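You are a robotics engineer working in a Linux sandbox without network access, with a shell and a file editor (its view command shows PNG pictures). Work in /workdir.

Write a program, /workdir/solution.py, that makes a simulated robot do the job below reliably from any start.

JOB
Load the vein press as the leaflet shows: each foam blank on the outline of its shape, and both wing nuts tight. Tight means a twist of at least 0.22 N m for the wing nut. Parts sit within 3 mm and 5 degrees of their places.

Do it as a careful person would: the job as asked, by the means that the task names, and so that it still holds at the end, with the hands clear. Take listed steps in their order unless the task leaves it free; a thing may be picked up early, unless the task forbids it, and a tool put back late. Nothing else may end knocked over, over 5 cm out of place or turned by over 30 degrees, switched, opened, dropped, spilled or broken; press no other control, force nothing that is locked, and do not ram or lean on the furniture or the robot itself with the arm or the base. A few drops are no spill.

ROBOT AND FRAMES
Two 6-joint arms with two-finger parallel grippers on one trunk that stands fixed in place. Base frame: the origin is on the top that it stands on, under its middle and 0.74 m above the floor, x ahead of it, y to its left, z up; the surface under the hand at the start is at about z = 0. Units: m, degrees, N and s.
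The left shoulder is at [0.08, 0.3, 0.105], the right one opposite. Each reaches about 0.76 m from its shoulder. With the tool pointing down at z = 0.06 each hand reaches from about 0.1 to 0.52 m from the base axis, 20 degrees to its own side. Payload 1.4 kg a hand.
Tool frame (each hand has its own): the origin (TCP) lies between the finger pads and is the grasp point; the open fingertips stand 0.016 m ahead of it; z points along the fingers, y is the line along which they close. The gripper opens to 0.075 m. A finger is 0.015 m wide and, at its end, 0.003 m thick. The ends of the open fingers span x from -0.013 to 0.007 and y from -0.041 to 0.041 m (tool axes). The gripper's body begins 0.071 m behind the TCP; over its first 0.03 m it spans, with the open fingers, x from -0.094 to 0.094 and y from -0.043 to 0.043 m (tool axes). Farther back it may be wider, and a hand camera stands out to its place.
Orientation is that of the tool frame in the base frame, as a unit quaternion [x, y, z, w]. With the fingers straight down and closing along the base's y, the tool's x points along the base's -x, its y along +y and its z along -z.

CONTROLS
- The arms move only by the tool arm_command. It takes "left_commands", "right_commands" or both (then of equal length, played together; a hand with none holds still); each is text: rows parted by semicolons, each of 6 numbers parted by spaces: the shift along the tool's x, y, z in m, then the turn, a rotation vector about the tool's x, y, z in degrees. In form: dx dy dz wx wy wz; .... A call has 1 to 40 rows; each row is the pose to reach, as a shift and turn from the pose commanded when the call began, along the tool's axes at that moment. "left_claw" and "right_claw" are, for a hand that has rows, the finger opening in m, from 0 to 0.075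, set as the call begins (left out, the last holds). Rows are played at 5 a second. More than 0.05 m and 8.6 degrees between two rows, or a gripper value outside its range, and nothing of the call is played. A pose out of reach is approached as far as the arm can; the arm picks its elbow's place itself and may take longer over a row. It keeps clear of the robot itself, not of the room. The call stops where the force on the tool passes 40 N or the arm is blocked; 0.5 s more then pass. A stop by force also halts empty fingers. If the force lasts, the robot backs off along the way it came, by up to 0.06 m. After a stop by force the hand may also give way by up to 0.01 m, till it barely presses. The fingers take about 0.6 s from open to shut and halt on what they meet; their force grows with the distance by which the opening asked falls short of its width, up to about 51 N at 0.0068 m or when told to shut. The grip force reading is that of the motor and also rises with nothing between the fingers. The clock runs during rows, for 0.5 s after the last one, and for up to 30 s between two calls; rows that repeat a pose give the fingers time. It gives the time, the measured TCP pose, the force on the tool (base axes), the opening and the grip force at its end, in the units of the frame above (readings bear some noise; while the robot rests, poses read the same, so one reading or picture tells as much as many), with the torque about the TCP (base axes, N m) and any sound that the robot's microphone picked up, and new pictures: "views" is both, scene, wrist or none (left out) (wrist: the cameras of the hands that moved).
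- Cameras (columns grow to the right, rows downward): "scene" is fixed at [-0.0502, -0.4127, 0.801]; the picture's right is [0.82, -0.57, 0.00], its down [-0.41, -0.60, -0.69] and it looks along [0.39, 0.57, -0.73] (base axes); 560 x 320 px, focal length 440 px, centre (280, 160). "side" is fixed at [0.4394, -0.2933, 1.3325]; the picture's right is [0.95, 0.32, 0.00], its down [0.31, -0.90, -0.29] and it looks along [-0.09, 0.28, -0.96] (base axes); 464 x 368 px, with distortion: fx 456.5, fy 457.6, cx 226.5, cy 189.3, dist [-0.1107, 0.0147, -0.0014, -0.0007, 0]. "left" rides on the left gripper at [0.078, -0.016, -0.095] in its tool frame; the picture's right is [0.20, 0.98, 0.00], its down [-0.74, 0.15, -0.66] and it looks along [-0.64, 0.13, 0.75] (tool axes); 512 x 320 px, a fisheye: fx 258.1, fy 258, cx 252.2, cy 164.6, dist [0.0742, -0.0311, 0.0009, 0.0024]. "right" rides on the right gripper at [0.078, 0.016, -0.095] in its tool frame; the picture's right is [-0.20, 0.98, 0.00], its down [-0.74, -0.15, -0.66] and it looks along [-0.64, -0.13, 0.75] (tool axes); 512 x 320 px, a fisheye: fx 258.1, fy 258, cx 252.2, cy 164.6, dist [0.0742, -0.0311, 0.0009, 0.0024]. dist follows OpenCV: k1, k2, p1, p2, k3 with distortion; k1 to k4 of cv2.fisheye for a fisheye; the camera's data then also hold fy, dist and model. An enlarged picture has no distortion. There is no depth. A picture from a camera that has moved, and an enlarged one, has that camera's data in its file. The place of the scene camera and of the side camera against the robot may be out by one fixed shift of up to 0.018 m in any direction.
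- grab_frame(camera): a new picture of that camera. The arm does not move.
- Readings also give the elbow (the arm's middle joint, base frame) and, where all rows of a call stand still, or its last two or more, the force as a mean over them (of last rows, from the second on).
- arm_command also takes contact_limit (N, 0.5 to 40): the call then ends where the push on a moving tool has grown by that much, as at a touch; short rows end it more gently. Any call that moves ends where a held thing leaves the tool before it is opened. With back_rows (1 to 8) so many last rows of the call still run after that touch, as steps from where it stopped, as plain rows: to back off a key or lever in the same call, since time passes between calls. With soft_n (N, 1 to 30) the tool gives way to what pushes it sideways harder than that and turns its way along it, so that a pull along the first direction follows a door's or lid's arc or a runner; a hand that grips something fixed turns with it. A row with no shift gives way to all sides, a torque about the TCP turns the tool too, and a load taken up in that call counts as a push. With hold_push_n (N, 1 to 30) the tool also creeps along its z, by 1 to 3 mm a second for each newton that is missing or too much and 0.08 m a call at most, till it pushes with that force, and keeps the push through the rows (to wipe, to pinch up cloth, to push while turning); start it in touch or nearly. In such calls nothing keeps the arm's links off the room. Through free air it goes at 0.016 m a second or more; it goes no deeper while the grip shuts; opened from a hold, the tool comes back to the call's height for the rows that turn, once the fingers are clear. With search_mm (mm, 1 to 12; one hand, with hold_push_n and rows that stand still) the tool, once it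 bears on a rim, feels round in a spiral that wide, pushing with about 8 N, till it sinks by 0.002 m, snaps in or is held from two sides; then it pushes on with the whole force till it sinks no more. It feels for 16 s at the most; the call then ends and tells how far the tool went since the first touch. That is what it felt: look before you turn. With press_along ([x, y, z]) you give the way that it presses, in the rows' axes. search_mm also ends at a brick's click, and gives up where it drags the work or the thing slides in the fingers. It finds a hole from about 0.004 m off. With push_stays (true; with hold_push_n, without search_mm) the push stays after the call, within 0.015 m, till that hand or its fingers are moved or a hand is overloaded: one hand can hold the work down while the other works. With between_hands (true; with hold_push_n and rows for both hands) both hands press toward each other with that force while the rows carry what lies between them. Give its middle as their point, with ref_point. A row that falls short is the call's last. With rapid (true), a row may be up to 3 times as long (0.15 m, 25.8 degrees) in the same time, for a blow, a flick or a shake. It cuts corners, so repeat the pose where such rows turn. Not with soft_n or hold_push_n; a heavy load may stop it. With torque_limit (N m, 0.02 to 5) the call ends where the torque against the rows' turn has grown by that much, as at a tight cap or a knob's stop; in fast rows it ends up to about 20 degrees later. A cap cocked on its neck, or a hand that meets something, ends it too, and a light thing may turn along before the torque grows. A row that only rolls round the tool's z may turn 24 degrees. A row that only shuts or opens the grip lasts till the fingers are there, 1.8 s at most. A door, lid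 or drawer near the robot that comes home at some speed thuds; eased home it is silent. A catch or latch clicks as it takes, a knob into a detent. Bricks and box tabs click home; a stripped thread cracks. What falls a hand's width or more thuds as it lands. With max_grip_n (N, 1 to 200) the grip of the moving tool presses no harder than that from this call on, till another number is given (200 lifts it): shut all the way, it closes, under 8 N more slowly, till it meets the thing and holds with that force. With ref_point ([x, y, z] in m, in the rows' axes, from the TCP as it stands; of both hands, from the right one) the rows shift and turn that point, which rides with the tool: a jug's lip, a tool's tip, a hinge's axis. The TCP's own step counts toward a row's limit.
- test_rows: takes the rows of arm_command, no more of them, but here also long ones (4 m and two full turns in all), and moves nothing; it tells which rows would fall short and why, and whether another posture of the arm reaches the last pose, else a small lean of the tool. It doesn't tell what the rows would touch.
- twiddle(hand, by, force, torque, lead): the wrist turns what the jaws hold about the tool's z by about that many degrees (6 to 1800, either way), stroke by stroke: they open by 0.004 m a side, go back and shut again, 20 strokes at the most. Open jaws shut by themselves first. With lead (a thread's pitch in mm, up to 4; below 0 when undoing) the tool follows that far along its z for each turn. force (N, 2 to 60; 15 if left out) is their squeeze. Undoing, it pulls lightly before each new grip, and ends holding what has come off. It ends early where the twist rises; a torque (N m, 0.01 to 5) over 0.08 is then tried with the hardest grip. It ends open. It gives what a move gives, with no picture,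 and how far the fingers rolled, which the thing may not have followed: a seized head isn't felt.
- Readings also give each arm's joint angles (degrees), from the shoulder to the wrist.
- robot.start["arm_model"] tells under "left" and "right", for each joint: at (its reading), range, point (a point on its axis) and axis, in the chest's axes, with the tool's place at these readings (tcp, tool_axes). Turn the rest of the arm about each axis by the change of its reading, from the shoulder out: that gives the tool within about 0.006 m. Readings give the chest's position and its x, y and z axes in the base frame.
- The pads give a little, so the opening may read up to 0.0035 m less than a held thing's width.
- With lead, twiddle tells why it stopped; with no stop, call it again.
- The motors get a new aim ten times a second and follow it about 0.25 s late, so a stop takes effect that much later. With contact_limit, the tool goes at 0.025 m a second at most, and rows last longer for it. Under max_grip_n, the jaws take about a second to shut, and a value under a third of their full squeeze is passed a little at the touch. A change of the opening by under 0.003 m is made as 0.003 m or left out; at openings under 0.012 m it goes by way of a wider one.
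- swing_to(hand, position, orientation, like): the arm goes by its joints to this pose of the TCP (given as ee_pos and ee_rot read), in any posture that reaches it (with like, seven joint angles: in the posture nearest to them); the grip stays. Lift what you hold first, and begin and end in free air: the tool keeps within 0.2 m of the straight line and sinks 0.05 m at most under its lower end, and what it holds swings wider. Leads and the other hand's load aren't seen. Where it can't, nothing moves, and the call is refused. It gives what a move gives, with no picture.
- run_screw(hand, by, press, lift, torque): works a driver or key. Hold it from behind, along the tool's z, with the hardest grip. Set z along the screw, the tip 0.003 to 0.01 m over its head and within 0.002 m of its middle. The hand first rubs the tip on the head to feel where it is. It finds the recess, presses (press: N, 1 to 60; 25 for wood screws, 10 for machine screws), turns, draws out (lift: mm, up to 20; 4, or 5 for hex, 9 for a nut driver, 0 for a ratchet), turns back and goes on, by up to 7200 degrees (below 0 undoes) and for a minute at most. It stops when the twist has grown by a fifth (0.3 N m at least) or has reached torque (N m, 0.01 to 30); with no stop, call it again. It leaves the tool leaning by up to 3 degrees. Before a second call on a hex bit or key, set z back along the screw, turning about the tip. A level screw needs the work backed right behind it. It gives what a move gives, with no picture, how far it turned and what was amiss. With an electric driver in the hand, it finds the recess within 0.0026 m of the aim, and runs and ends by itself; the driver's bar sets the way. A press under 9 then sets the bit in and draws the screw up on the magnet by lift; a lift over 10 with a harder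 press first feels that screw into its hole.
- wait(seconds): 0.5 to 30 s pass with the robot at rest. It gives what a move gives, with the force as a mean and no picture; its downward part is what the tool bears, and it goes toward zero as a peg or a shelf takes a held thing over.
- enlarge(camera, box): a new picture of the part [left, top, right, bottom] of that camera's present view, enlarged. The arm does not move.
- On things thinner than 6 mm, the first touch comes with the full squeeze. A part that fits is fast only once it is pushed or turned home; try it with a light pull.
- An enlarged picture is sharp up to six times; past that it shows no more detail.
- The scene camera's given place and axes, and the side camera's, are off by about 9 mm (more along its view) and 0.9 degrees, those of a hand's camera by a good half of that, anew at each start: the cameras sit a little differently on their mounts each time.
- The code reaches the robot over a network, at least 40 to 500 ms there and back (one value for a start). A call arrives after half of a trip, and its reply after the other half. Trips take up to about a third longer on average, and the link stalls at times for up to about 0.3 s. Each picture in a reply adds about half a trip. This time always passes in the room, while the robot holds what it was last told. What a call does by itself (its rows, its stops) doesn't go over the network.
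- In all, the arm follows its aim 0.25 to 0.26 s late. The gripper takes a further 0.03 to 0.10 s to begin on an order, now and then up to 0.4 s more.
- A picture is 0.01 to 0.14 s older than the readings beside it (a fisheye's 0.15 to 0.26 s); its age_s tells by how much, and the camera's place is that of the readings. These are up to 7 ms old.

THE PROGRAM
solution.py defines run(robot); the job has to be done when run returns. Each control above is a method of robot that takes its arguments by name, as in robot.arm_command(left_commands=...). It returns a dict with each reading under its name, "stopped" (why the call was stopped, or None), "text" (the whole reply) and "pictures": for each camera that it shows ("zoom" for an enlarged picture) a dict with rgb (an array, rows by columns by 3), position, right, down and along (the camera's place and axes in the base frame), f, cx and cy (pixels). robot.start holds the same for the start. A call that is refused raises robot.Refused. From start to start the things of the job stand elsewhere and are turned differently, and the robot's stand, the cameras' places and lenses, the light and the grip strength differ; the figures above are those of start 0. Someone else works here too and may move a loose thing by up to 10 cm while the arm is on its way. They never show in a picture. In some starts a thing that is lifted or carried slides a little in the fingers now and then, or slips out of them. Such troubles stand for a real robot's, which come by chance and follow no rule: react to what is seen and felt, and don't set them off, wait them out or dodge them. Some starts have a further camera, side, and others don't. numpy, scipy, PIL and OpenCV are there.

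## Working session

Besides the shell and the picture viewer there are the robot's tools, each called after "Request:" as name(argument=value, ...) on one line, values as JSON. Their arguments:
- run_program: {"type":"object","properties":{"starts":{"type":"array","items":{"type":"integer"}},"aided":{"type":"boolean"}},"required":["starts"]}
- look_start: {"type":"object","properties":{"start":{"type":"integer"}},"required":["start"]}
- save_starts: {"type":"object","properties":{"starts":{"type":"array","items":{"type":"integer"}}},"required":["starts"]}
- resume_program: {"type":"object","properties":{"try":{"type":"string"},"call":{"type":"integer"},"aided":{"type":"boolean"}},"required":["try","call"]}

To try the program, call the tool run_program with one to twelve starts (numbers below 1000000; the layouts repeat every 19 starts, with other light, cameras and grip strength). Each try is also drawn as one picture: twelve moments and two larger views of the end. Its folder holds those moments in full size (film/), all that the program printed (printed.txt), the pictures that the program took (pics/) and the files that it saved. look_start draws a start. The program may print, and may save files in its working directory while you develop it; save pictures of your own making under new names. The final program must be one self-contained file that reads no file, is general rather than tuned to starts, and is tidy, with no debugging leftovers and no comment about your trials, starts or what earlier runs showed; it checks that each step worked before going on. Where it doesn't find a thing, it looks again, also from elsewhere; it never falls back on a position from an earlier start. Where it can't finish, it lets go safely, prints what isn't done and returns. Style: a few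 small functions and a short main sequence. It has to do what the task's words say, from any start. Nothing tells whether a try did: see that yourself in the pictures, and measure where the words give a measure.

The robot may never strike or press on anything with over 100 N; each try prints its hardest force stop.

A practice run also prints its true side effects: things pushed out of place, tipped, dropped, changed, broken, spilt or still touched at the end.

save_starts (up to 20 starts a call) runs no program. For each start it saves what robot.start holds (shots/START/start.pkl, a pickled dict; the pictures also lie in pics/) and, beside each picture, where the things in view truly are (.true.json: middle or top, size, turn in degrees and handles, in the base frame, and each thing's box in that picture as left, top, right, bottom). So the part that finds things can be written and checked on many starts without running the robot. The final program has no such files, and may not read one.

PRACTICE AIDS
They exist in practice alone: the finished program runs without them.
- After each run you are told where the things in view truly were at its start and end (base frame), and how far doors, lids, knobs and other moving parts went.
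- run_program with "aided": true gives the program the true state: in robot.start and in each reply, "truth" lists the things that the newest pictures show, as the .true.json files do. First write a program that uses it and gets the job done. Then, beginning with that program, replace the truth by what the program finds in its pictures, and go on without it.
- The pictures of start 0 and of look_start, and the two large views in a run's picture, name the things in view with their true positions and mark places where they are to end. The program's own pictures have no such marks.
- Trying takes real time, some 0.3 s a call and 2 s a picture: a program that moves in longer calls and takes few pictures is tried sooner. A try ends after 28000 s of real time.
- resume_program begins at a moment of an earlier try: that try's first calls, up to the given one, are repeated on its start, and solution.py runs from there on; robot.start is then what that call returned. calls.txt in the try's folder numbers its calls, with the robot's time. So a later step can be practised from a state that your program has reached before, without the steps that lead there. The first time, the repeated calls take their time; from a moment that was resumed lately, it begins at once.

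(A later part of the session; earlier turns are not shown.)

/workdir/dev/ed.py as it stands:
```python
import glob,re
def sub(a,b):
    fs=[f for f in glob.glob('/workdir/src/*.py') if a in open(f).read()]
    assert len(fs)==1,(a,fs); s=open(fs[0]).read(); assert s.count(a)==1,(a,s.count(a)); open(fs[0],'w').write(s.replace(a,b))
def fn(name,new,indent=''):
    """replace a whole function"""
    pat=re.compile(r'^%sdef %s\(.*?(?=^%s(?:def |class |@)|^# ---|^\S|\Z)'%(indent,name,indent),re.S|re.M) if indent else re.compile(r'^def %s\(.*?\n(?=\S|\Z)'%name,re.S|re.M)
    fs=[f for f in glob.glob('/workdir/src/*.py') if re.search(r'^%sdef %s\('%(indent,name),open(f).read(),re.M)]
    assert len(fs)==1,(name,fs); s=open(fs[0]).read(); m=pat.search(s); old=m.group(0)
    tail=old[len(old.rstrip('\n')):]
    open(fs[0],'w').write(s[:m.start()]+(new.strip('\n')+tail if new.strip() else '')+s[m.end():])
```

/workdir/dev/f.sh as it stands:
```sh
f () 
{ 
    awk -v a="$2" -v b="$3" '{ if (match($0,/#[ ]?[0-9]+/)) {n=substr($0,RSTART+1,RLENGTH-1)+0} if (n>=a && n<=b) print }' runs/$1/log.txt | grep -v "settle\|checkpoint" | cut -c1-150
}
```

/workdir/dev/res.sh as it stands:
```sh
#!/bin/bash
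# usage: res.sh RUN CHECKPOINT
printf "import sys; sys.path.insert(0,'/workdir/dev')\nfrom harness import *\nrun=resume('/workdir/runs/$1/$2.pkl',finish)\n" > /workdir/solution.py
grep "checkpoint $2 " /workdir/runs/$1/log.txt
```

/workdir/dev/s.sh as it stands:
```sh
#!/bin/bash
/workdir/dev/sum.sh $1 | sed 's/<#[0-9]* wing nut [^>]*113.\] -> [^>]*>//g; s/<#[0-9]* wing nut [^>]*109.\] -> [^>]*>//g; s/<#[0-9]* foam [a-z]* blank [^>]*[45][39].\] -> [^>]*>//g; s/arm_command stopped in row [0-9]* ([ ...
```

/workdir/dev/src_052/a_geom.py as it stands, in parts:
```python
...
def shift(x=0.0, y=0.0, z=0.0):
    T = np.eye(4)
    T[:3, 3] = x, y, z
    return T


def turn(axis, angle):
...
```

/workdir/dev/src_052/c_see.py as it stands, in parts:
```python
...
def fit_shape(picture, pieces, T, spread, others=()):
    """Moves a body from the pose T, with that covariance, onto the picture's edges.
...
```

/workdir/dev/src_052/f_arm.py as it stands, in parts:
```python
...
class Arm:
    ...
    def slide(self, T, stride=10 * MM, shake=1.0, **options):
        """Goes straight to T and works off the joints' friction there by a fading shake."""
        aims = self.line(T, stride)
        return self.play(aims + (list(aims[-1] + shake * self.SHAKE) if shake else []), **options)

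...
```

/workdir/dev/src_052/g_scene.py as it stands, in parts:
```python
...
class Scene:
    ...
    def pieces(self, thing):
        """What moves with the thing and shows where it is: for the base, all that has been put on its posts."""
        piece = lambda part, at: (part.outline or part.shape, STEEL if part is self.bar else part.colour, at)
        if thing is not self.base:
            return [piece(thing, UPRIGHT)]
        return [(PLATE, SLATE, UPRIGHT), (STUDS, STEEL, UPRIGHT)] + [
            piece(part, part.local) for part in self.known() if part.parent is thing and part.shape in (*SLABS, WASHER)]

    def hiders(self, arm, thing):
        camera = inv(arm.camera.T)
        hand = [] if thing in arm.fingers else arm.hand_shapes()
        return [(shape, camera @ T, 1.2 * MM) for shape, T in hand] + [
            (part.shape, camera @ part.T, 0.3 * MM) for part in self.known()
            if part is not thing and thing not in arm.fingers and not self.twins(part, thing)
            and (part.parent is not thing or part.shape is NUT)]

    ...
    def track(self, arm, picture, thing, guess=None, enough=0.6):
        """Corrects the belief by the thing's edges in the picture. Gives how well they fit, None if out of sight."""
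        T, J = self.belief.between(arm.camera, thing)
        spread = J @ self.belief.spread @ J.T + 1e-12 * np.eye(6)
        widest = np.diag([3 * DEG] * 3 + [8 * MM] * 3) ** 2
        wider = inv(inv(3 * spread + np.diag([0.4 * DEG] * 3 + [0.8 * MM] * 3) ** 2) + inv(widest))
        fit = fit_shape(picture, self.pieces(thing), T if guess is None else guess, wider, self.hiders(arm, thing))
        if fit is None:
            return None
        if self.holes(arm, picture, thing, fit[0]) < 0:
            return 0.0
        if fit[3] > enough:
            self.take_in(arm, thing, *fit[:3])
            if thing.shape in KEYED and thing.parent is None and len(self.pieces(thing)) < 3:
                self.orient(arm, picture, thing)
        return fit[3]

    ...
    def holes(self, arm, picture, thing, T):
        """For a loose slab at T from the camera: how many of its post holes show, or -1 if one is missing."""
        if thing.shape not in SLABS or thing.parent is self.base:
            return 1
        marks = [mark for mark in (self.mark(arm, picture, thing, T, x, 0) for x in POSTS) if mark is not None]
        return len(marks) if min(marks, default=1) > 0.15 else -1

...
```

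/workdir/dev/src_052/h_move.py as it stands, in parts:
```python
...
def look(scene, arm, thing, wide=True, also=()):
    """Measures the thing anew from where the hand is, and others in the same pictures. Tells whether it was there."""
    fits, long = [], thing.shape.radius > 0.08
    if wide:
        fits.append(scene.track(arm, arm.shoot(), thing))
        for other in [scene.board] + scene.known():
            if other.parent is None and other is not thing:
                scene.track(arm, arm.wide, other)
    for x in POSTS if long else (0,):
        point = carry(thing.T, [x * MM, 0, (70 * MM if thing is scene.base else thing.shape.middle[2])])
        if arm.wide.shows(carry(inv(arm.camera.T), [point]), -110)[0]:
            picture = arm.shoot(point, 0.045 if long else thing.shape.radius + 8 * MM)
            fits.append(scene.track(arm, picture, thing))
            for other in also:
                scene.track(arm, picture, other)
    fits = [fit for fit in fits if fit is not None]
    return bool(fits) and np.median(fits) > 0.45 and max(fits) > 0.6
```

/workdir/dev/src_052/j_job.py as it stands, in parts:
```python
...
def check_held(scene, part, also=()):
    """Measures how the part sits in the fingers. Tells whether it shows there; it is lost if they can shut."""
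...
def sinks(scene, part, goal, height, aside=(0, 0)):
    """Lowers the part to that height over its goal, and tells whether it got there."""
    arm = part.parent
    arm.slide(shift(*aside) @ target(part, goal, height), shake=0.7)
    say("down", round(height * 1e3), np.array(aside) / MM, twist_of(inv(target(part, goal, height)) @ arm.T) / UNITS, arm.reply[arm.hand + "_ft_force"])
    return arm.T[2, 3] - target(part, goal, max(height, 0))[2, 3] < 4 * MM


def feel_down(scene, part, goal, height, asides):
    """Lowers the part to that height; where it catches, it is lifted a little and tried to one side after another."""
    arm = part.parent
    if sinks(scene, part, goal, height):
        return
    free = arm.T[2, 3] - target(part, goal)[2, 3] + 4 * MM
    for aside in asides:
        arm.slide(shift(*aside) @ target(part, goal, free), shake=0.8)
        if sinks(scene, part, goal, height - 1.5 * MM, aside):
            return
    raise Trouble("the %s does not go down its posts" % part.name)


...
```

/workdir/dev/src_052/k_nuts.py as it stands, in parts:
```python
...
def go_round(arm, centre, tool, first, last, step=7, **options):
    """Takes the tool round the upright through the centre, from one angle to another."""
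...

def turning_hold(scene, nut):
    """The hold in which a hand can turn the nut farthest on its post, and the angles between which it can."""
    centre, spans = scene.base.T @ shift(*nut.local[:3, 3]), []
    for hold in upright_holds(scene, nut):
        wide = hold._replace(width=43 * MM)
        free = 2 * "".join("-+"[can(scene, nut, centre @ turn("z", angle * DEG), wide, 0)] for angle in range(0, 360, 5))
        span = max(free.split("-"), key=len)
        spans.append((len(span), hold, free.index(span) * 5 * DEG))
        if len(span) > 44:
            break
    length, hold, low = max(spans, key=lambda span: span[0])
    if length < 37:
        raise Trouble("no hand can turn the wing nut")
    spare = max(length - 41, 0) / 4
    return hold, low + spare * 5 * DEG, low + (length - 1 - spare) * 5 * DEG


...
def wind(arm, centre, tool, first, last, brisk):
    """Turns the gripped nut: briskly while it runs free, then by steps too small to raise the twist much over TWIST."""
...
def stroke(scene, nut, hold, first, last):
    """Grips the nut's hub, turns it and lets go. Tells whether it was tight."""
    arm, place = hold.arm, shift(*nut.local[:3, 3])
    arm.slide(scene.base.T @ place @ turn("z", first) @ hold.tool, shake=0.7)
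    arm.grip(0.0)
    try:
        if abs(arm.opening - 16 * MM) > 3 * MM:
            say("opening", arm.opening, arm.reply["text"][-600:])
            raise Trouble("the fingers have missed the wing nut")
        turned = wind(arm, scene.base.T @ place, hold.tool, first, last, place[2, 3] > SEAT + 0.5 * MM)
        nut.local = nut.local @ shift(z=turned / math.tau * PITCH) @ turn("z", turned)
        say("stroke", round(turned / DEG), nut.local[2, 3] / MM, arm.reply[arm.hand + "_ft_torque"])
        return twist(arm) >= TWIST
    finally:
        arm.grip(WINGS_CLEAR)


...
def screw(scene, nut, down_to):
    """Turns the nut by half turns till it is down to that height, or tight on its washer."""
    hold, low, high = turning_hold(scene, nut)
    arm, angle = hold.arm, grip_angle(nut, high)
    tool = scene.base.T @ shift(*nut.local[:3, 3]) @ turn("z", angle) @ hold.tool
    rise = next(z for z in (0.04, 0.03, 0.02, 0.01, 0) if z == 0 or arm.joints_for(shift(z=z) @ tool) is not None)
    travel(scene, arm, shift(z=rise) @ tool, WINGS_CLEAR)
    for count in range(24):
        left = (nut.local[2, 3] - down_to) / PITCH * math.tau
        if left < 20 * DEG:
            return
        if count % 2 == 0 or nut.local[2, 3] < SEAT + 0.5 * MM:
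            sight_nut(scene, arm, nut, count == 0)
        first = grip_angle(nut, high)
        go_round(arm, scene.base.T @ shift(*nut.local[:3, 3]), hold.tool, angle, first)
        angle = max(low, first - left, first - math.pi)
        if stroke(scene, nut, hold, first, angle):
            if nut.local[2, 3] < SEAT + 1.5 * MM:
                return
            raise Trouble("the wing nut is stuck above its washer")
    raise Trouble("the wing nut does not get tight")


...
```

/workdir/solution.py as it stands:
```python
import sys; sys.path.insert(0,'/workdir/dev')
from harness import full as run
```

View /tmp/v.png

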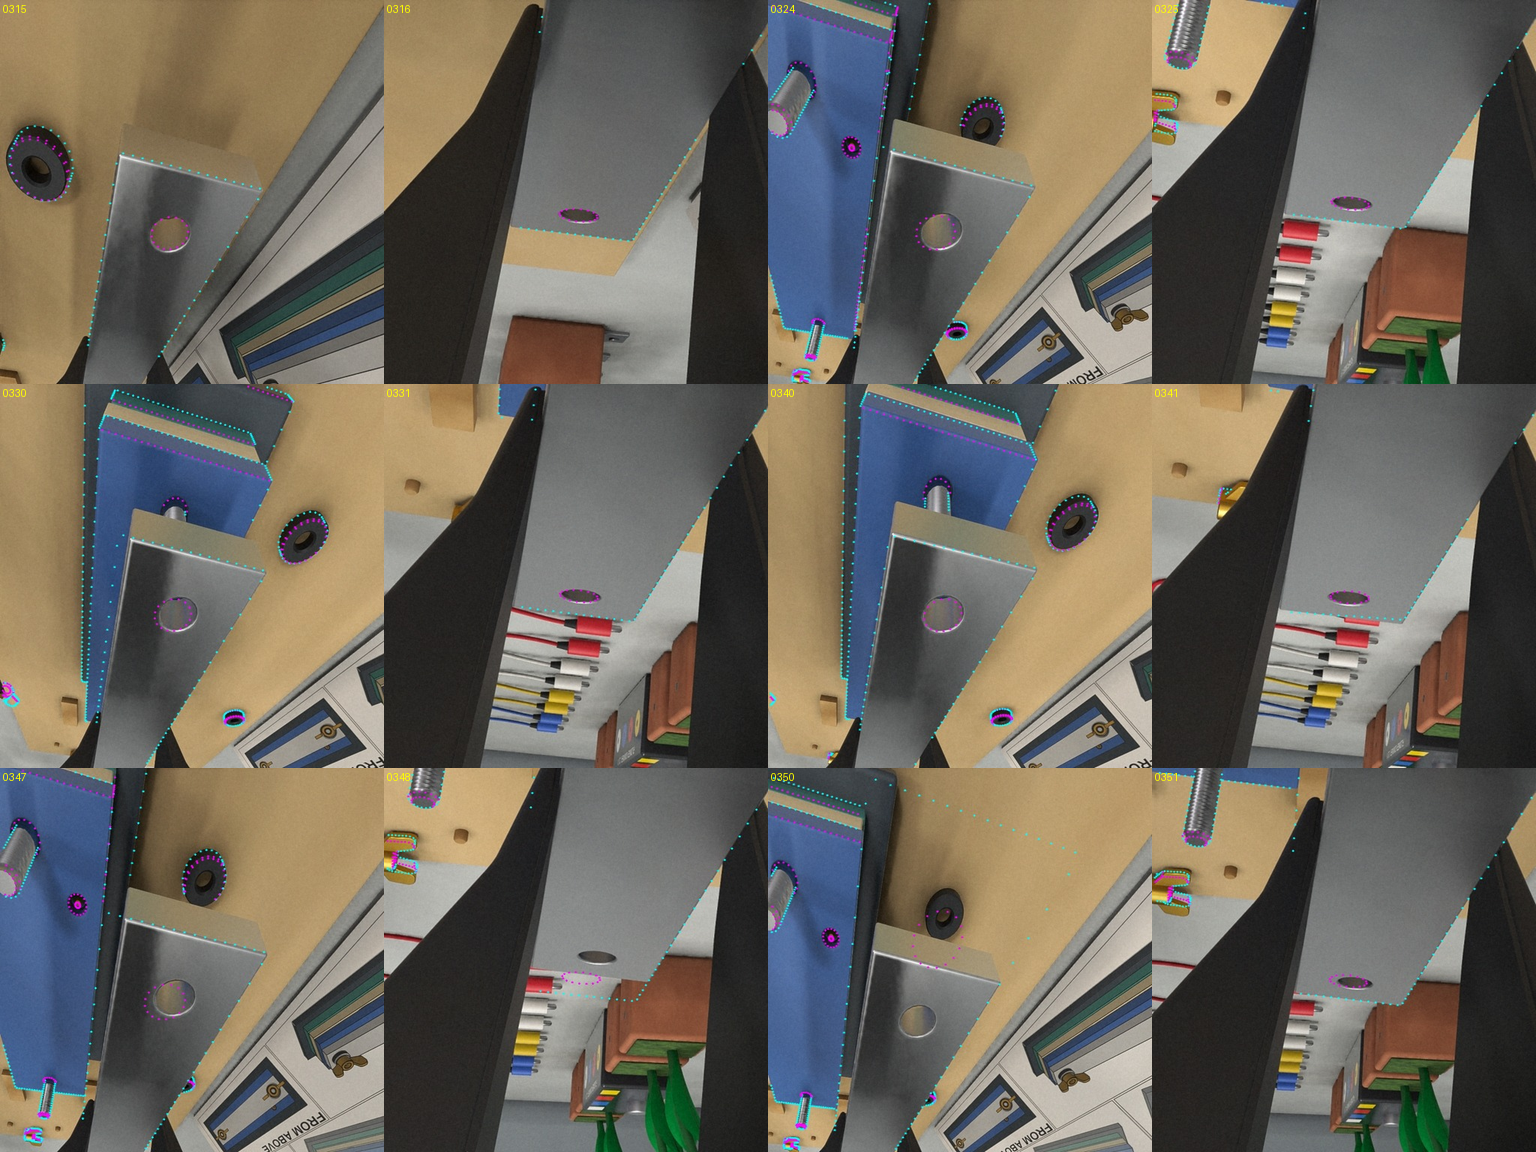

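```bash
cd /workdir && . dev/f.sh; f 052_start52 196 275 | grep -v " wide \(board\|wing\|washer\)\|zoom press base q[01].[09]" | cut -c1-135 | head -60
```

```text
   #196 l zoom blue mould q1.00 moved [-0.   0.  -0.  -0.  -0.  -0.1] err [-0.8  0.7  0.   0.2]
gripped 0.0554 51.9 [ 0.  -0.1  0.1 -0.5  0.  -0.5]
   #201 l zoom blue mould q1.00 moved [0.1 0.2 0.  0.1 0.  0.1] err [-0.9  1.4  0.2  0.3]
   #202 l zoom blue mould q1.00 moved [-0.2 -0.1 -0.   0.  -0.1  0.1] err [-1.   1.4  0.3  0.2]
   #208 l zoom blue mould q1.00 moved [-0.  -0.   0.   0.   0.   0.1] err [ 0.7 -0.4 -0.4  0.2]
   #209 l zoom blue mould q1.00 moved [ 0.   0.  -0.  -0.  -0.  -0.1] err [ 0.6 -0.4 -0.6  0.1]
   #215 l zoom blue mould q1.00 moved [-0.   0.   0.  -0.   0.   0.1] err [-0.3 -0.1  0.2 -0. ]
   #216 l zoom blue mould q1.00 moved [ 0. -0. -0.  0. -0. -0.] err [-0.5 -0.1  0.1 -0.1]
   #220 REPORT blue mould believed [  0.2  -0.3 104.7   0.2   0.1] true [  0.   0. 101.   0.   1.]
down 38 [0. 0.] [-0.1  0.1 -0.1 -0.7  0.3 -1. ] [0.0, 0.2, -1.9]
down 24 [0. 0.] [-0.1 -0.  -0.2  0.3  0.1 -1.2] [-1.5, 0.0, -2.1]
down 10 [0. 0.] [-0.5 -0.6 -0.1 -0.4  0.1 -8.3] [-0.3, -0.4, 0.5]
down 9 [2.5 0. ] [-0.1 -0.6 -0.1  0.5  1.  -8.8] [-1.9, 1.5, 0.5]
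down 9 [1.3 2.2] [ 0.  -0.2 -0.1  1.7  1.  -0.8] [-1.6, -1.5, -1.9]
down -2 [0. 0.] [-0.5 -0.1 -0.1  0.6  0.5 -7.7] [2.2, -2.6, 2.8]
down -4 [2.5 0. ] [-0.3  0.3 -0.3  1.2  1.1 -8.7] [-0.2, -2.4, 3.2]
down -4 [1.3 2.2] [-0.5 -0.1 -0.2  1.2  0.8 -8.8] [-0.1, -1.4, 2.9]
BLANK #234 petal blank [331. 100.  56.] [330. 101.  47.] own [1. 1.] 0.0
down -4 [-1.2  2.2] [-1.  -0.2 -0.1  1.1 -0.4 -8.8] [1.4, -2.3, 4.0]
BLANK #236 petal blank [331. 100.  57.] [331. 101.  47.] own [ 1. -0.] 0.0
down -4 [-2.5  0. ] [-0.8  0.1 -0.1  0.8 -0.9 -8.7] [0.3, -0.7, 3.0]
BLANK #237 petal blank [331. 100.  56.] [331. 101.  47.] own [ 1. -0.] 0.0
BLANK #238 petal blank [331. 101.  56.] [331. 101.  47.] own [0. 0.] 0.0
down -4 [-1.3 -2.2] [-0.7  0.4 -0.3  0.  -0.5 -8.2] [1.6, -2.0, 3.4]
BLANK #239 petal blank [331. 100.  56.] [331. 101.  47.] own [ 1. -0.] 0.0
BLANK #240 petal blank [331. 101.  56.] [331. 101.  47.] own [0. 0.] 0.0
down -4 [ 1.3 -2.2] [-0.5  0.6 -0.3  0.3  0.4 -8.4] [-1.2, 0.7, 2.0]
TROUBLE the blue mould does not go down its posts
   #242 l zoom blue mould q1.00 moved [-0.2 -1.7  0.1  0.9  0.1 -4.9] err [-1.   0.5 -0.4  0.3]
   #243 l zoom blue mould q1.00 moved [ 0.2 -0.6 -0.   0.1 -0.   0.6] err [-0.   0.5  0.2  0.2]
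   #247 l zoom blue mould q1.00 moved [ 0.  0.  0. -0.  0.  0.] err [-0.2 -0.6  0.3  0.4]
   #248 l zoom blue mould q1.00 moved [ 0. -0.  0.  0.  0. -0.] err [-0.2 -0.6  0.3  0.4]
   #250 l zoom blue mould q1.00 moved [ 0.2  0.1  0.1  0.1  0.3 -0.5] err [-1.6 -0.   0.5  0.2]
   #251 l zoom blue mould q1.00 moved [-0.2 -0.2 -0.2  0.1 -0.2  0.2] err [-1.4 -0.   0.7  0.1]
   #260 l zoom blue mould q1.00 moved [ 0.2  0.1  0.1 -0.3  0.1  0.3] err [-0.1 -0.  -0.4  0.3]
   #261 l zoom blue mould q1.00 moved [-0.2 -0.1 -0.   0.  -0.   0. ] err [-0.1 -0.  -0.4  0.3]
placed [-0.1 -0.4  0.1  0.4 -1.2 -0.4]
   #265 l zoom blue mould q0.99 moved [ 0.  -0.1  0.1 -0.2 -0.   0. ] err [-0.1  0.2 -0.4  0.3]
   #266 l zoom blue mould q1.00 moved [ 0.  -0.1  0.   0.2  0.   0.4] err [-0.1  0.3 -0.1  0.3]
   #270 l zoom blue mould q1.00 moved [ 0.1  0.1  0.1 -0.6 -0.   0.7] err [-0.   0.  -0.   0.3]
   #271 l zoom blue mould q1.00 moved [ 0.   0.  -0.   0.2 -0.1  0.4] err [-0.1  0.3  0.1  0.2]
plan blue mould left 0.0 [  0.  180.    0.    1.5   0.   19. ] press base
   #274 l zoom blue mould q0.97 moved [ 0.   0.1  0.1 -0.4  0.   0.4] err [-0.1 -0.1 -0.1  0.4]
   #275 l zoom blue mould q1.00 moved [ 0.1 -0.1  0.   0.   0.   0.2] err [-0.1 -0.1  0.   0.4]
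```

```bash
cd /workdir && . dev/f.sh; f 052_start56 36 56 | cut -c1-135 | head -24; f 052_start56 900 1056 | grep -v "zoom press base q[01].[09]\| wide \(board\|wing\|washer\)" | cut -c1-135 | head -50
```

```text
   #36 l zoom teal mould q0.99 moved [-0. -0.  0. -0.  0.  0.] err [ 2.1 30.1 -0.3 -0.8]
gripped 0.0556 49.8 [ 0.1  0.  -0.1  0.  -0.2 -1.3]
   #41 l zoom teal mould q1.00 moved [-0.2  0.  -0.2 -0.1 -0.  -0. ] err [ 0.6 29.5  0.1 -0.9]
   #42 l zoom teal mould q1.00 moved [ 0.  -0.   0.   0.2  0.   0.1] err [ 0.7 29.3  0.3 -0.9]
   #45 l wide press base q0.08 moved [ 0. -0.  0.  0.  0. -0.] err [-0. -0.  0.  0.]
   #46 l zoom press base q0.02 moved [-0. -0. -0. -0. -0. -0.] err [ 0. -0.  0.  0.]
   #47 l zoom press base q0.01 moved [-0. -0. -0. -0. -0. -0.] err [ 0. -0.  0.  0.]
   #49 l wide press base q0.57 moved [-0.  0.  0.  0. -0.  0.] err [0. 0. 0. 0.]
TROUBLE the press has been moved
   #925 l zoom wing nut q0.75 moved [ 0.1  0.   1.7  0.3 -0.7 -0.1] err [ 1.4 -0.8 -0.8 -0.9]
stroke -121 84.907111193108 [-0.09, -0.02, 0.12]
   #964 l zoom press base q0.73 moved [-0.3  0.3 -0.6  0.4 -0.8  1.7] err [0. 0. 0. 0.]
   #965 l zoom press base q0.72 moved [-0.2  0.1 -0.1 -0.1  0.1 -0.8] err [0. 0. 0. 0.]
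   #966 l zoom wing nut q0.39 moved [-0. -0. -0. -0.  0.  0.] err [ 1.5 -0.9 -0.2 -6.1]
TROUBLE the wing nut does not show on its post
   #969 l zoom press base q0.84 moved [0.  0.  0.  0.1 0.  0.1] err [ 0. -0. -0.  0.]
   #970 l zoom press base q0.61 moved [-0.1  0.  -0.3 -0.1 -0.6 -0.3] err [0. 0. 0. 0.]
   #971 l zoom wing nut q0.86 moved [-0.  -0.   5.8  0.2  0.3  0.6] err [ 1.4 -0.6  0.4 -0.2]
  # 975 arm_command stopped in row 19 (left hand): the torque grew by the amount asked; the commanded pose is now the measured one 
BLANK #987 petal blank [333. 151.  55.] [332. 152.  47.] own [-1.1  0.9] 0.0
stroke -179 84.89649837061039 [0.14, 0.26, 0.24]
   #997 l zoom press base q0.68 moved [-0.3  0.1 -0.3  0.7 -0.7  1.2] err [-0. -0.  0.  0.]
   #998 l zoom press base q0.70 moved [-0.1  0.1  0.  -0.1  0.2 -0.6] err [ 0. -0.  0.  0.]
   #999 l zoom wing nut q0.82 moved [-0.  -0.2 19.4  0.1 -0.3 -1.3] err [ 0.4 -0.4 -1.1  0.4]
stroke -82 83.74318570559934 [-0.03, 0.16, 0.55]
   #1039 l zoom press base q0.86 moved [-0.  -0.  -0.1 -0.3 -0.1 -0.1] err [0. 0. 0. 0.]
   #1040 l zoom wing nut q0.79 moved [ 0.1  0.2 30.7 -0.4  0.3  1.4] err [-0.4  0.7 -0.8  0.9]
stroke -25 83.22952190025526 [0.01, 0.23, 0.5]
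END calls 1056 t 1998.5 real 1470
```

```bash
cd /workdir && . dev/f.sh; f 052_start56 780 926 | grep -v " wide \(board\|wing\|washer\)\|BLANK" | cut -c1-135 | tail -32; f 052_start51 1040 1133 | grep -v " wide \(board\|wing\|washer\)\|BLANK" | cut -c1-135 | tail -22
```

```text
   #783 l zoom press base q0.78 moved [-0.  -0.2 -0.1  0.7 -0.5 -1.2] err [-0.  0.  0.  0.]
   #784 l zoom press base q0.68 moved [ 0.  -0.1  0.2  0.5  0.1  0.9] err [ 0. -0.  0.  0.]
   #785 l zoom wing nut q0.72 moved [ 0.  -0.1  0.3 -0.2 -0.1 -0.3] err [ 0.3 -0.5 -0.7 -1.2]
MOVED #816 wing nut [262. 156. 109.] -> [262. 156. 105.] 113.0 0
stroke -182 83.78542299950274 [-0.01, 0.05, 0.08]
   #836 l zoom press base q0.88 moved [-0.3 -0.1 -0.2  2.3 -0.   1. ] err [ 0. -0.  0.  0.]
   #837 l zoom press base q0.68 moved [-0.2 -0.1  0.1 -0.7  0.3 -0.6] err [ 0.  0. -0.  0.]
   #838 l zoom wing nut q0.76 moved [-0.1  0.1  1.4  0.5  0.3 -0.7] err [ 0.4  0.  -1.1 -1. ]
stroke -181 82.35096758292843 [0.14, 0.17, 0.14]
   #891 l zoom press base q0.78 moved [-0.3 -0.  -0.3  2.3 -0.2  1.3] err [ 0. -0.  0.  0.]
   #892 l zoom press base q0.73 moved [-0.2 -0.1 -0.1 -0.6 -0.  -0.6] err [-0.  0.  0.  0.]
   #893 l zoom wing nut q0.79 moved [ 0.1 -0.1 14.4 -0.1 -0.1  0.2] err [ 0.4  0.  -1.7 -0.1]
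stroke -71 82.1013848966285 [-0.07, -0.14, 0.52]
   #924 l zoom press base q0.99 moved [-0.1  0.  -0.   0.1 -0.2  0. ] err [ 0.  0. -0.  0.]
   #925 l zoom wing nut q0.75 moved [ 0.1  0.   1.7  0.3 -0.7 -0.1] err [ 1.4 -0.8 -0.8 -0.9]
stroke -121 84.907111193108 [-0.09, -0.02, 0.12]
   #1108 r zoom press base q0.74 moved [ 0.   0.   0.  -0.1  0.  -0.1] err [-0. -0.  0.  0.]
   #1109 r zoom wing nut q0.79 moved [ 0.1  0.  19.3  0.1 -0.1 -0.2] err [-0.3 -0.2  0.2 -0.2]
opening 0.0203 angles: [-19.7, -22.8, 0.0, 106.1, 70.5, 91.0, 1.5]
left_elbow: [-0.0171, 0.2721, 0.3481]
right_ee_pos: [0.3323, -0.0804, 0.1091]
right_ee_rot: [-0.581, 0.814, 0.026, -0.001]
right_ft_force: [1.7, 1.2, -0.5]
right_mean force: [1.47, 1.3, 0.68]
right_ft_torque: [-0.06, -0.03, 0.05]
right_grip_width: 0.0203
right_grasp_force: 57.7
right_joint angles: [41.1, 25.8, 0.0, 76.2, 77.8, 87.0, -30.0]
right_elbow: [0.1621, -0.211, 0.343]
right joints allow a turn about the tool's z of: [150.0, -90.0]
chest position: [-0.0002, 0.0002, 0.1049]
chest axes: [[1.0, 0.0, 0.0], [0.0, 1.0, 0.0], [0.0, 0.0, 1.0]]
TROUBLE the fingers have missed the wing nut
   #1117 r zoom press base q0.99 moved [ 0.  -0.1 -0.1  0.4  0.1 -0.3] err [0. 0. 0. 0.]
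   #1118 r zoom press base q0.81 moved [-0.   0.   0.  -0.3  0.  -0.1] err [-0.  0.  0.  0.]
   #1119 r zoom wing nut q0.73 moved [-0.  -0.   0.  -0.   0.1  0.1] err [-0.2 -0.2  0.3 -0.2]
stroke -19 84.32178331456402 [-0.09, 0.15, 0.52]
END calls 1133 t 2220.6 real 1582
```

```bash
cd /workdir && . dev/f.sh; f 052_start51 706 735 | grep -v " wide \(board\|washer\|press\)\|BLANK" | cut -c1-135 | head -14; echo; f 046_start35 485 505 | grep -v " wide \(board\|washer\|press\)\|BLANK" | cut -c1-135 | head -12; echo;  f 046_start21 512 530 | grep -v " wide \(board\|washer\|press\)\|BLANK" | cut -c1-135 | head -12; ls runs/052_start51/ov/07[01]* runs/046_start35/ov/049* runs/046_start21/ov/05[12]* | tr '\n' ' '
```

```text
   #712 r wide wing nut q0.24 moved [-0. -0.  0. -0.  0. -0.] err [17.3  2.   6.4 15.3]
   #713 r zoom wing nut q0.15 moved [-0. -0. -0. -0.  0.  0.] err [17.3  2.   6.4 15.3]
   #714 r zoom wing nut q0.91 moved [ 0.2  0.  -0.2 -0.4  0.6 -0.1] err [-0.4 -0.  -1.1  0.6]
TROUBLE the wing nut is not where it was
   #718 r zoom wing nut q1.00 moved [-0.6  0.2  0.2 -0.   1.1 -0.5] err [-0.4 -2.1 -1.   0.5]
   #722 r zoom wing nut q0.94 moved [-0.   0.   0.   0.   0.2 -0.1] err [-0.4 -1.  -0.9  0.5]
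plan wing nut left 0.0 [ -15.7  119.3 -119.3   -1.7   16.5    6.5] board
   #725 l wide wing nut q0.94 moved [ 0.1  0.7  1.1  4.   4.3 -0.4] err [ 0.  -3.7 -1.1  0.6]
   #726 l zoom wing nut q0.97 moved [ 0.2  0.3  0.2 -1.   1.  -0.7] err [ 0.1 -1.8 -0.7  0.7]
   #729 l zoom wing nut q0.93 moved [-0.2 -0.1 -0.2  0.1  1.5 -0.7] err [-0.1 -1.6 -0.4  0.7]
gripped 0.0129 17.3 [ 0.1 -0.2 -0.1 -1.2 -0.6 -2.3]
   #734 l zoom wing nut q0.43 moved [ 0. -0.  0.  0. -0.  0.] err [ 0.6 -3.5  0.1  0.5]

   #488 r wide wing nut q0.74 moved [-1.7 -0.9 -3.7  6.   0.1 -3.4] err [-3.   2.  -1.2  0.8]
   #489 r zoom wing nut q0.67 moved [-2.2 -1.  -1.4  0.1  0.1 -0. ] err [-0.7 -0.2 -1.   0.5]
   #491 r zoom wing nut q0.56 moved [-0.  0. -0. -0. -0. -0.] err [-0.7 -0.2 -1.   0.5]
   #492 r zoom wing nut q0.93 moved [-0.9 -0.7 -2.8  0.4 -1.7 -0.2] err [ 1.  -0.  -1.2 -0.3]
TROUBLE the wing nut is not where it was
   #498 l zoom wing nut q0.83 moved [ 1.  -0.2  0.2  0.1  0.5 -0.1] err [-0.9  0.1 -0.7 -0.1]
   #502 l zoom wing nut q0.77 moved [-0.1  0.  -0.   0.2  0.2  0. ] err [-0.9  0.1 -0.6  0.1]
plan wing nut right 2.5 [ 86.6  86.6 -56.2  -0.    7.7  21.9] board

   #517 r wide wing nut q0.60 moved [ 0. -0. -0.  0. -0.  0.] err [-1.1 -1.7 -2.2  0.6]
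   #518 r zoom wing nut q0.39 moved [-0. -0. -0.  0. -0.  0.] err [-1.1 -1.7 -2.2  0.6]
   #519 r zoom wing nut q0.89 moved [ 0.4 -0.3 -2.2  0.4 -1.8 -0.1] err [-1.4 -1.5 -2.1  1.7]
TROUBLE the wing nut is not where it was
   #523 r zoom wing nut q0.78 moved [ 0.2 -0.8 -4.1 -0.   1.   0. ] err [-0.8 -2.2 -1.3  0.9]
   #527 r zoom wing nut q0.99 moved [-0.5 -0.2 -0.6 -0.2  0.4  0.1] err [-0.4 -2.1 -2.   0.8]
plan wing nut right 3.5 [ 82.3  82.3 -59.8  -0.    8.   20.1] board
   #530 r zoom wing nut q0.91 moved [ 0.   0.3 -1.6 -0.1  0.2  0.1] err [-1.  -2.1 -1.4  0.9]
runs/046_start21/ov/0517.jpg runs/046_start21/ov/0518.jpg runs/046_start21/ov/0519.jpg runs/046_start21/ov/0522.jpg runs/046_start21/ov/0523.jpg runs/046_start21/ov/0526.jpg runs/046_start21/ov/0527.jpg runs/046_start21/ov/0529.jpg runs/046_start35/ov/0491.jpg runs/046_start35/ov/0492.jpg runs/046_start35/ov/0497.jpg runs/046_start35/ov/0498.jpg runs/052_start51/ov/0712.jpg runs/052_start51/ov/0713.jpg runs/052_start51/ov/0714.jpg runs/052_start51/ov/0717.jpg runs/052_start51/ov/0718.jpg 
```

```bash
cd /workdir/dev && python3 - <<'E'
from ed import *
sub('''        widest = np.diag([3 * DEG] * 3 + [8 * MM] * 3) ** 2
        wider = inv(inv(3 * spread + np.diag([0.4 * DEG] * 3 + [0.8 * MM] * 3) ** 2) + inv(widest))
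        fit = fit_shape(picture, self.pieces(thing), T if guess is None else guess, wider, self.hiders(arm, thing))
        if fit is None:
''','''        narrow, widest = (np.diag([degrees * DEG] * 3 + [mm * MM] * 3) ** 2 for degrees, mm in ((0.4, 0.8), (3, 8)))
        ranges = [narrow] * (thing.parent is arm and thing in self.parts) + [inv(inv(3 * spread + narrow) + inv(widest))]
        fits = [fit_shape(picture, self.pieces(thing), T if guess is None else guess, within, self.hiders(arm, thing))
                for within in ranges]
        fit = max(filter(None, fits), key=lambda fit: fit[3], default=None)
        if fit is None:
''')
sub('if thing.shape not in SLABS or thing.parent is self.base:\n            return 1','if thing.shape not in SLABS or thing.parent is not None:\n            return 1')
sub('''    return bool(fits) and np.median(fits) > 0.45 and max(fits) > 0.6''','''    return bool(fits) and (min if thing.parent is arm and long else np.median)(fits) > 0.45 and max(fits) > 0.6''')
sub('''    if sinks(scene, part, goal, height):
        return
    free =''','''    if sinks(scene, part, goal, height) or check_held(scene, part) and sinks(scene, part, goal, height):
        return
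    free =''')
sub('''def turning_hold(scene, nut):''','''def hub(scene, nut):
    """Where the nut's hub is, with the axes of the press; it can't be much lower than its washer's top."""
    x, y, z = nut.local[:3, 3]
    return scene.base.T @ shift(x, y, max(z, SEAT - 0.5 * MM))


def turning_hold(scene, nut):''')
sub('centre, spans = scene.base.T @ shift(*nut.local[:3, 3]), []','centre, spans = hub(scene, nut), []')
sub('''    arm, place = hold.arm, shift(*nut.local[:3, 3])
    arm.slide(scene.base.T @ place @ turn("z", first) @ hold.tool, shake=0.7)''','''    arm, centre = hold.arm, hub(scene, nut)
    arm.slide(centre @ turn("z", first) @ hold.tool, shake=0.7)''')
sub('wind(arm, scene.base.T @ place, hold.tool, first, last, place[2, 3] > SEAT + 0.5 * MM)','wind(arm, centre, hold.tool, first, last, nut.local[2, 3] > SEAT + 0.5 * MM)')
sub('tool = scene.base.T @ shift(*nut.local[:3, 3]) @ turn("z", angle) @ hold.tool','tool = hub(scene, nut) @ turn("z", angle) @ hold.tool')
sub('go_round(arm, scene.base.T @ shift(*nut.local[:3, 3]), hold.tool, angle, first)','go_round(arm, hub(scene, nut), hold.tool, angle, first)')
E
cd .. && dev/res.sh 052_start51 blue2
```

```text
== checkpoint blue2 call 297 t 575.8
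```

Request:
resume_program(try="052_start51", call=297, aided=true)

```text
start 51: the program ran to its end; ended at 1924 s after 678 calls; force stops 0; side effects: none; picture: runs/053_start51/film.png
truly, at the start (base frame, m): press base middle [0.33, 0.0, 0.056], turned -90.0 degrees; teal mould middle [0.355, 0.215, 0.016], turned -90.0 degrees; foam leaf blank middle [0.363, -0.171, 0.019], turned -90.0 degrees; cream mould middle [0.45, 0.215, 0.016], turned -90.0 degrees; foam petal blank middle [0.275, -0.17, 0.019], turned -90.0 degrees; blue mould middle [0.19, 0.108, 0.015], turned 3.0 degrees; clamp bar middle [0.455, 0.0, 0.016], turned -90.0 degrees; thick washer middle [0.467, -0.124, 0.014], turned -145.0 degrees; thick washer middle [0.41, 0.053, 0.014], turned 169.0 degrees; wing nut middle [0.283, -0.302, 0.018], turned 86.0 degrees; wing nut middle [0.201, -0.148, 0.018], turned -42.0 degrees; red plug middle [0.376, -0.509, 0.007], turned -90.0 degrees; red lead middle [0.267, -0.545, 0.003]; red plug middle [0.376, -0.581, 0.007], turned -90.0 degrees; press work board middle [0.35, 0.0, 0.009], turned -90.0 degrees; vein press leaflet middle [0.613, -0.003, 0.133], turned -91.0 degrees
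truly, at the end (base frame, m): press base middle [0.33, 0.001, 0.056], turned -91.0 degrees; teal mould middle [0.33, 0.0, 0.03], turned -91.0 degrees; foam leaf blank middle [0.328, -0.001, 0.038], turned -90.0 degrees; cream mould middle [0.329, 0.0, 0.046], turned -91.0 degrees; foam petal blank middle [0.33, 0.0, 0.055], turned -91.0 degrees; blue mould middle [0.33, 0.001, 0.063], turned -91.0 degrees; clamp bar middle [0.331, 0.001, 0.077], turned -91.0 degrees; thick washer middle [0.329, -0.069, 0.089], turned 124.0 degrees; thick washer middle [0.331, 0.071, 0.089], turned -153.0 degrees; wing nut middle [0.331, 0.071, 0.105], turned 15.0 degrees; wing nut middle [0.329, -0.069, 0.105], turned -113.0 degrees; red lead middle [0.267, -0.545, 0.003]; red plug middle [0.376, -0.509, 0.007], turned -90.0 degrees; red plug middle [0.376, -0.581, 0.007], turned -90.0 degrees; white plug middle [0.376, -0.658, 0.007], turned -90.0 degrees; press work board middle [0.35, 0.0, 0.009], turned -90.0 degrees
done
```

```bash
cd /workdir && dev/s.sh 053; . dev/f.sh; f 053_start51 297 360 | grep "clamp\|down" | cut -c1-130 | head -24
```

```text
=== 053_start51 done
 clamp:l washer:l washer:r wing:r> wing:l  wing:r>
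  !!(573) the wing nut is not where it was
 wing:l> wing:l> wing:r   tight@84.4(0.52)  tight@85.2(0.58) tight@84.2(0.6)
END calls 975 t 1924.1 real 868
   #299 l wide clamp bar q1.00 moved [-0.4  0.2  0.2  4.2  0.1 -3.3] err [11.1  7.1 -0.1  1.8]
   #300 l zoom clamp bar q0.89 moved [-0.  -0.3 -0.1 -1.4  0.   0.1] err [ 9.8 12.5 -0.7  1.7]
   #301 l zoom clamp bar q0.87 moved [-0.  -0.1 -0.   0.  -0.1  0.2] err [ 9.8 12.5 -0.5  1.6]
   #305 l zoom clamp bar q0.87 moved [-0.  -0.  -0.1  1.2 -1.5  2. ] err [ 9.7 12.5 -0.5  1.6]
   #306 l zoom clamp bar q1.00 moved [ 0.1  0.4  0.  -0.1  0.1 -0.6] err [ 9.7 12.5 -0.3  1.7]
   #316 l zoom clamp bar q0.97 moved [ 0.2  0.1  0.1  0.2 -0.1 -1.5] err [ 9.1 11.9 -0.5  1.7]
   #317 l zoom clamp bar q1.00 moved [-0.2 -0.1 -0.   0.1 -0.1  0.1] err [ 9.  11.8 -0.4  1.6]
   #325 l zoom clamp bar q0.96 moved [-0.3 -0.2 -0.3  0.4 -0.  -0.4] err [ 0.3 -0.6 -0.5 -0.4]
   #326 l zoom clamp bar q0.84 moved [ 0.3  0.1  0.1 -0.1  0.1  0.1] err [ 0.4 -0.5 -0.4 -0.2]
   #332 l zoom clamp bar q0.96 moved [-0.7  0.3  0.2 -0.2 -0.2  0.5] err [ 0.1 -0.5 -0.1  0.1]
   #333 l zoom clamp bar q0.92 moved [ 0.4 -0.  -0.   0.1  0.1 -0.1] err [ 0.1 -0.5 -0.   0.1]
   #340 REPORT clamp bar believed [  0.8  -0.4 105.7  -0.1   0.1] true [  1.  -1. 106.   0.   1.]
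down 24 [0. 0.] [-0.2 -0.2 -0.  -0.6  0.  -0.7] [0.7, -0.5, -1.6]
down 10 [0. 0.] [-0.3 -0.1  0.  -0.5  0.2 -1.2] [1.3, -1.2, -2.0]
down -2 [0. 0.] [-0.6 -0.2 -0.1 -0.9  0.8 -2.3] [-0.3, 0.9, -1.9]
   #344 REPORT clamp bar believed [ 0.1  0.9 69.5  0.3  0.5] true [ 0.  1. 69.  0.  1.]
   #348 l zoom clamp bar q1.00 moved [ 0.   0.1  0.  -0.5 -0.   0.3] err [-0.3  0.1 -0.   0.1]
   #349 l zoom clamp bar q1.00 moved [-0.  -0.1  0.   0.1  0.   0.1] err [-0.3  0.   0.   0.1]
```

```bash
cd /workdir && ls && ls src dev && wc -l src/*.py && cat dev/build.py && cat dev/stub.sh
```

```text
dev
pics
runs
shots
solution.py
src
start0
dev:
__pycache__
build.py
cal0.py
chk1.py
chk2.py
chk3.py
col1.py
col2.py
d1.py
d2.py
ed.py
err1.py
f.sh
fing.py
fr1.py
geo1.py
geo2.py
harness.py
hnd.py
kin.py
lib.py
mc.py
mc2.py
mc3.py
mont.py
off1.py
off2.py
off3.py
off4.py
off5.py
off6.py
outl.py
pegs.py
plans.py
reach.py
res.sh
rig.py
s.sh
shp.py
solution_047.py
src_040
src_042
src_046
src_052
stub.sh
sum.sh
t1.py
t2.py
t3.py
t4.py
t5.py
vis.py
why.py

src:
a_geom.py
b_parts.py
c_see.py
d_belief.py
e_chain.py
f_arm.py
g_scene.py
h_move.py
i_hold.py
j_job.py
k_nuts.py
l_main.py
  147 src/a_geom.py
   77 src/b_parts.py
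  155 src/c_see.py
   72 src/d_belief.py
   65 src/e_chain.py
  173 src/f_arm.py
  279 src/g_scene.py
  212 src/h_move.py
  196 src/i_hold.py
  293 src/j_job.py
  131 src/k_nuts.py
   78 src/l_main.py
 1878 total
"""Concatenates src into a self-contained solution.py without the dev calls."""
import glob,re,sys
s=''.join(open(f).read() for f in sorted(glob.glob('/workdir/src/[a-z]_*.py')))
s=re.sub(r'return dump\(.*\)\n','return\n',s)
s=re.sub(r'^ *(say|report|dump|stock|trace\.append)\(.*\)\n','',s,flags=re.M)
s=re.sub(r'^ *trace = \[\]\n','',s,flags=re.M)
assert not re.search(r'\b(say|report|dump|stock|UNITS|trace)\b(?!\()|(?<![\w.])(say|report|dump|stock)\(',re.sub(r'""".*?"""|np\.trace','',s,flags=re.S)),'leftover'
compile(s,'solution.py','exec')
open(sys.argv[1] if len(sys.argv)>1 else '/workdir/solution.py','w').write(s)
print(s.count('\n'),'lines')
#!/bin/bash
printf "import sys; sys.path.insert(0,'/workdir/dev')\nfrom harness import full as run\n" > /workdir/solution.py
```

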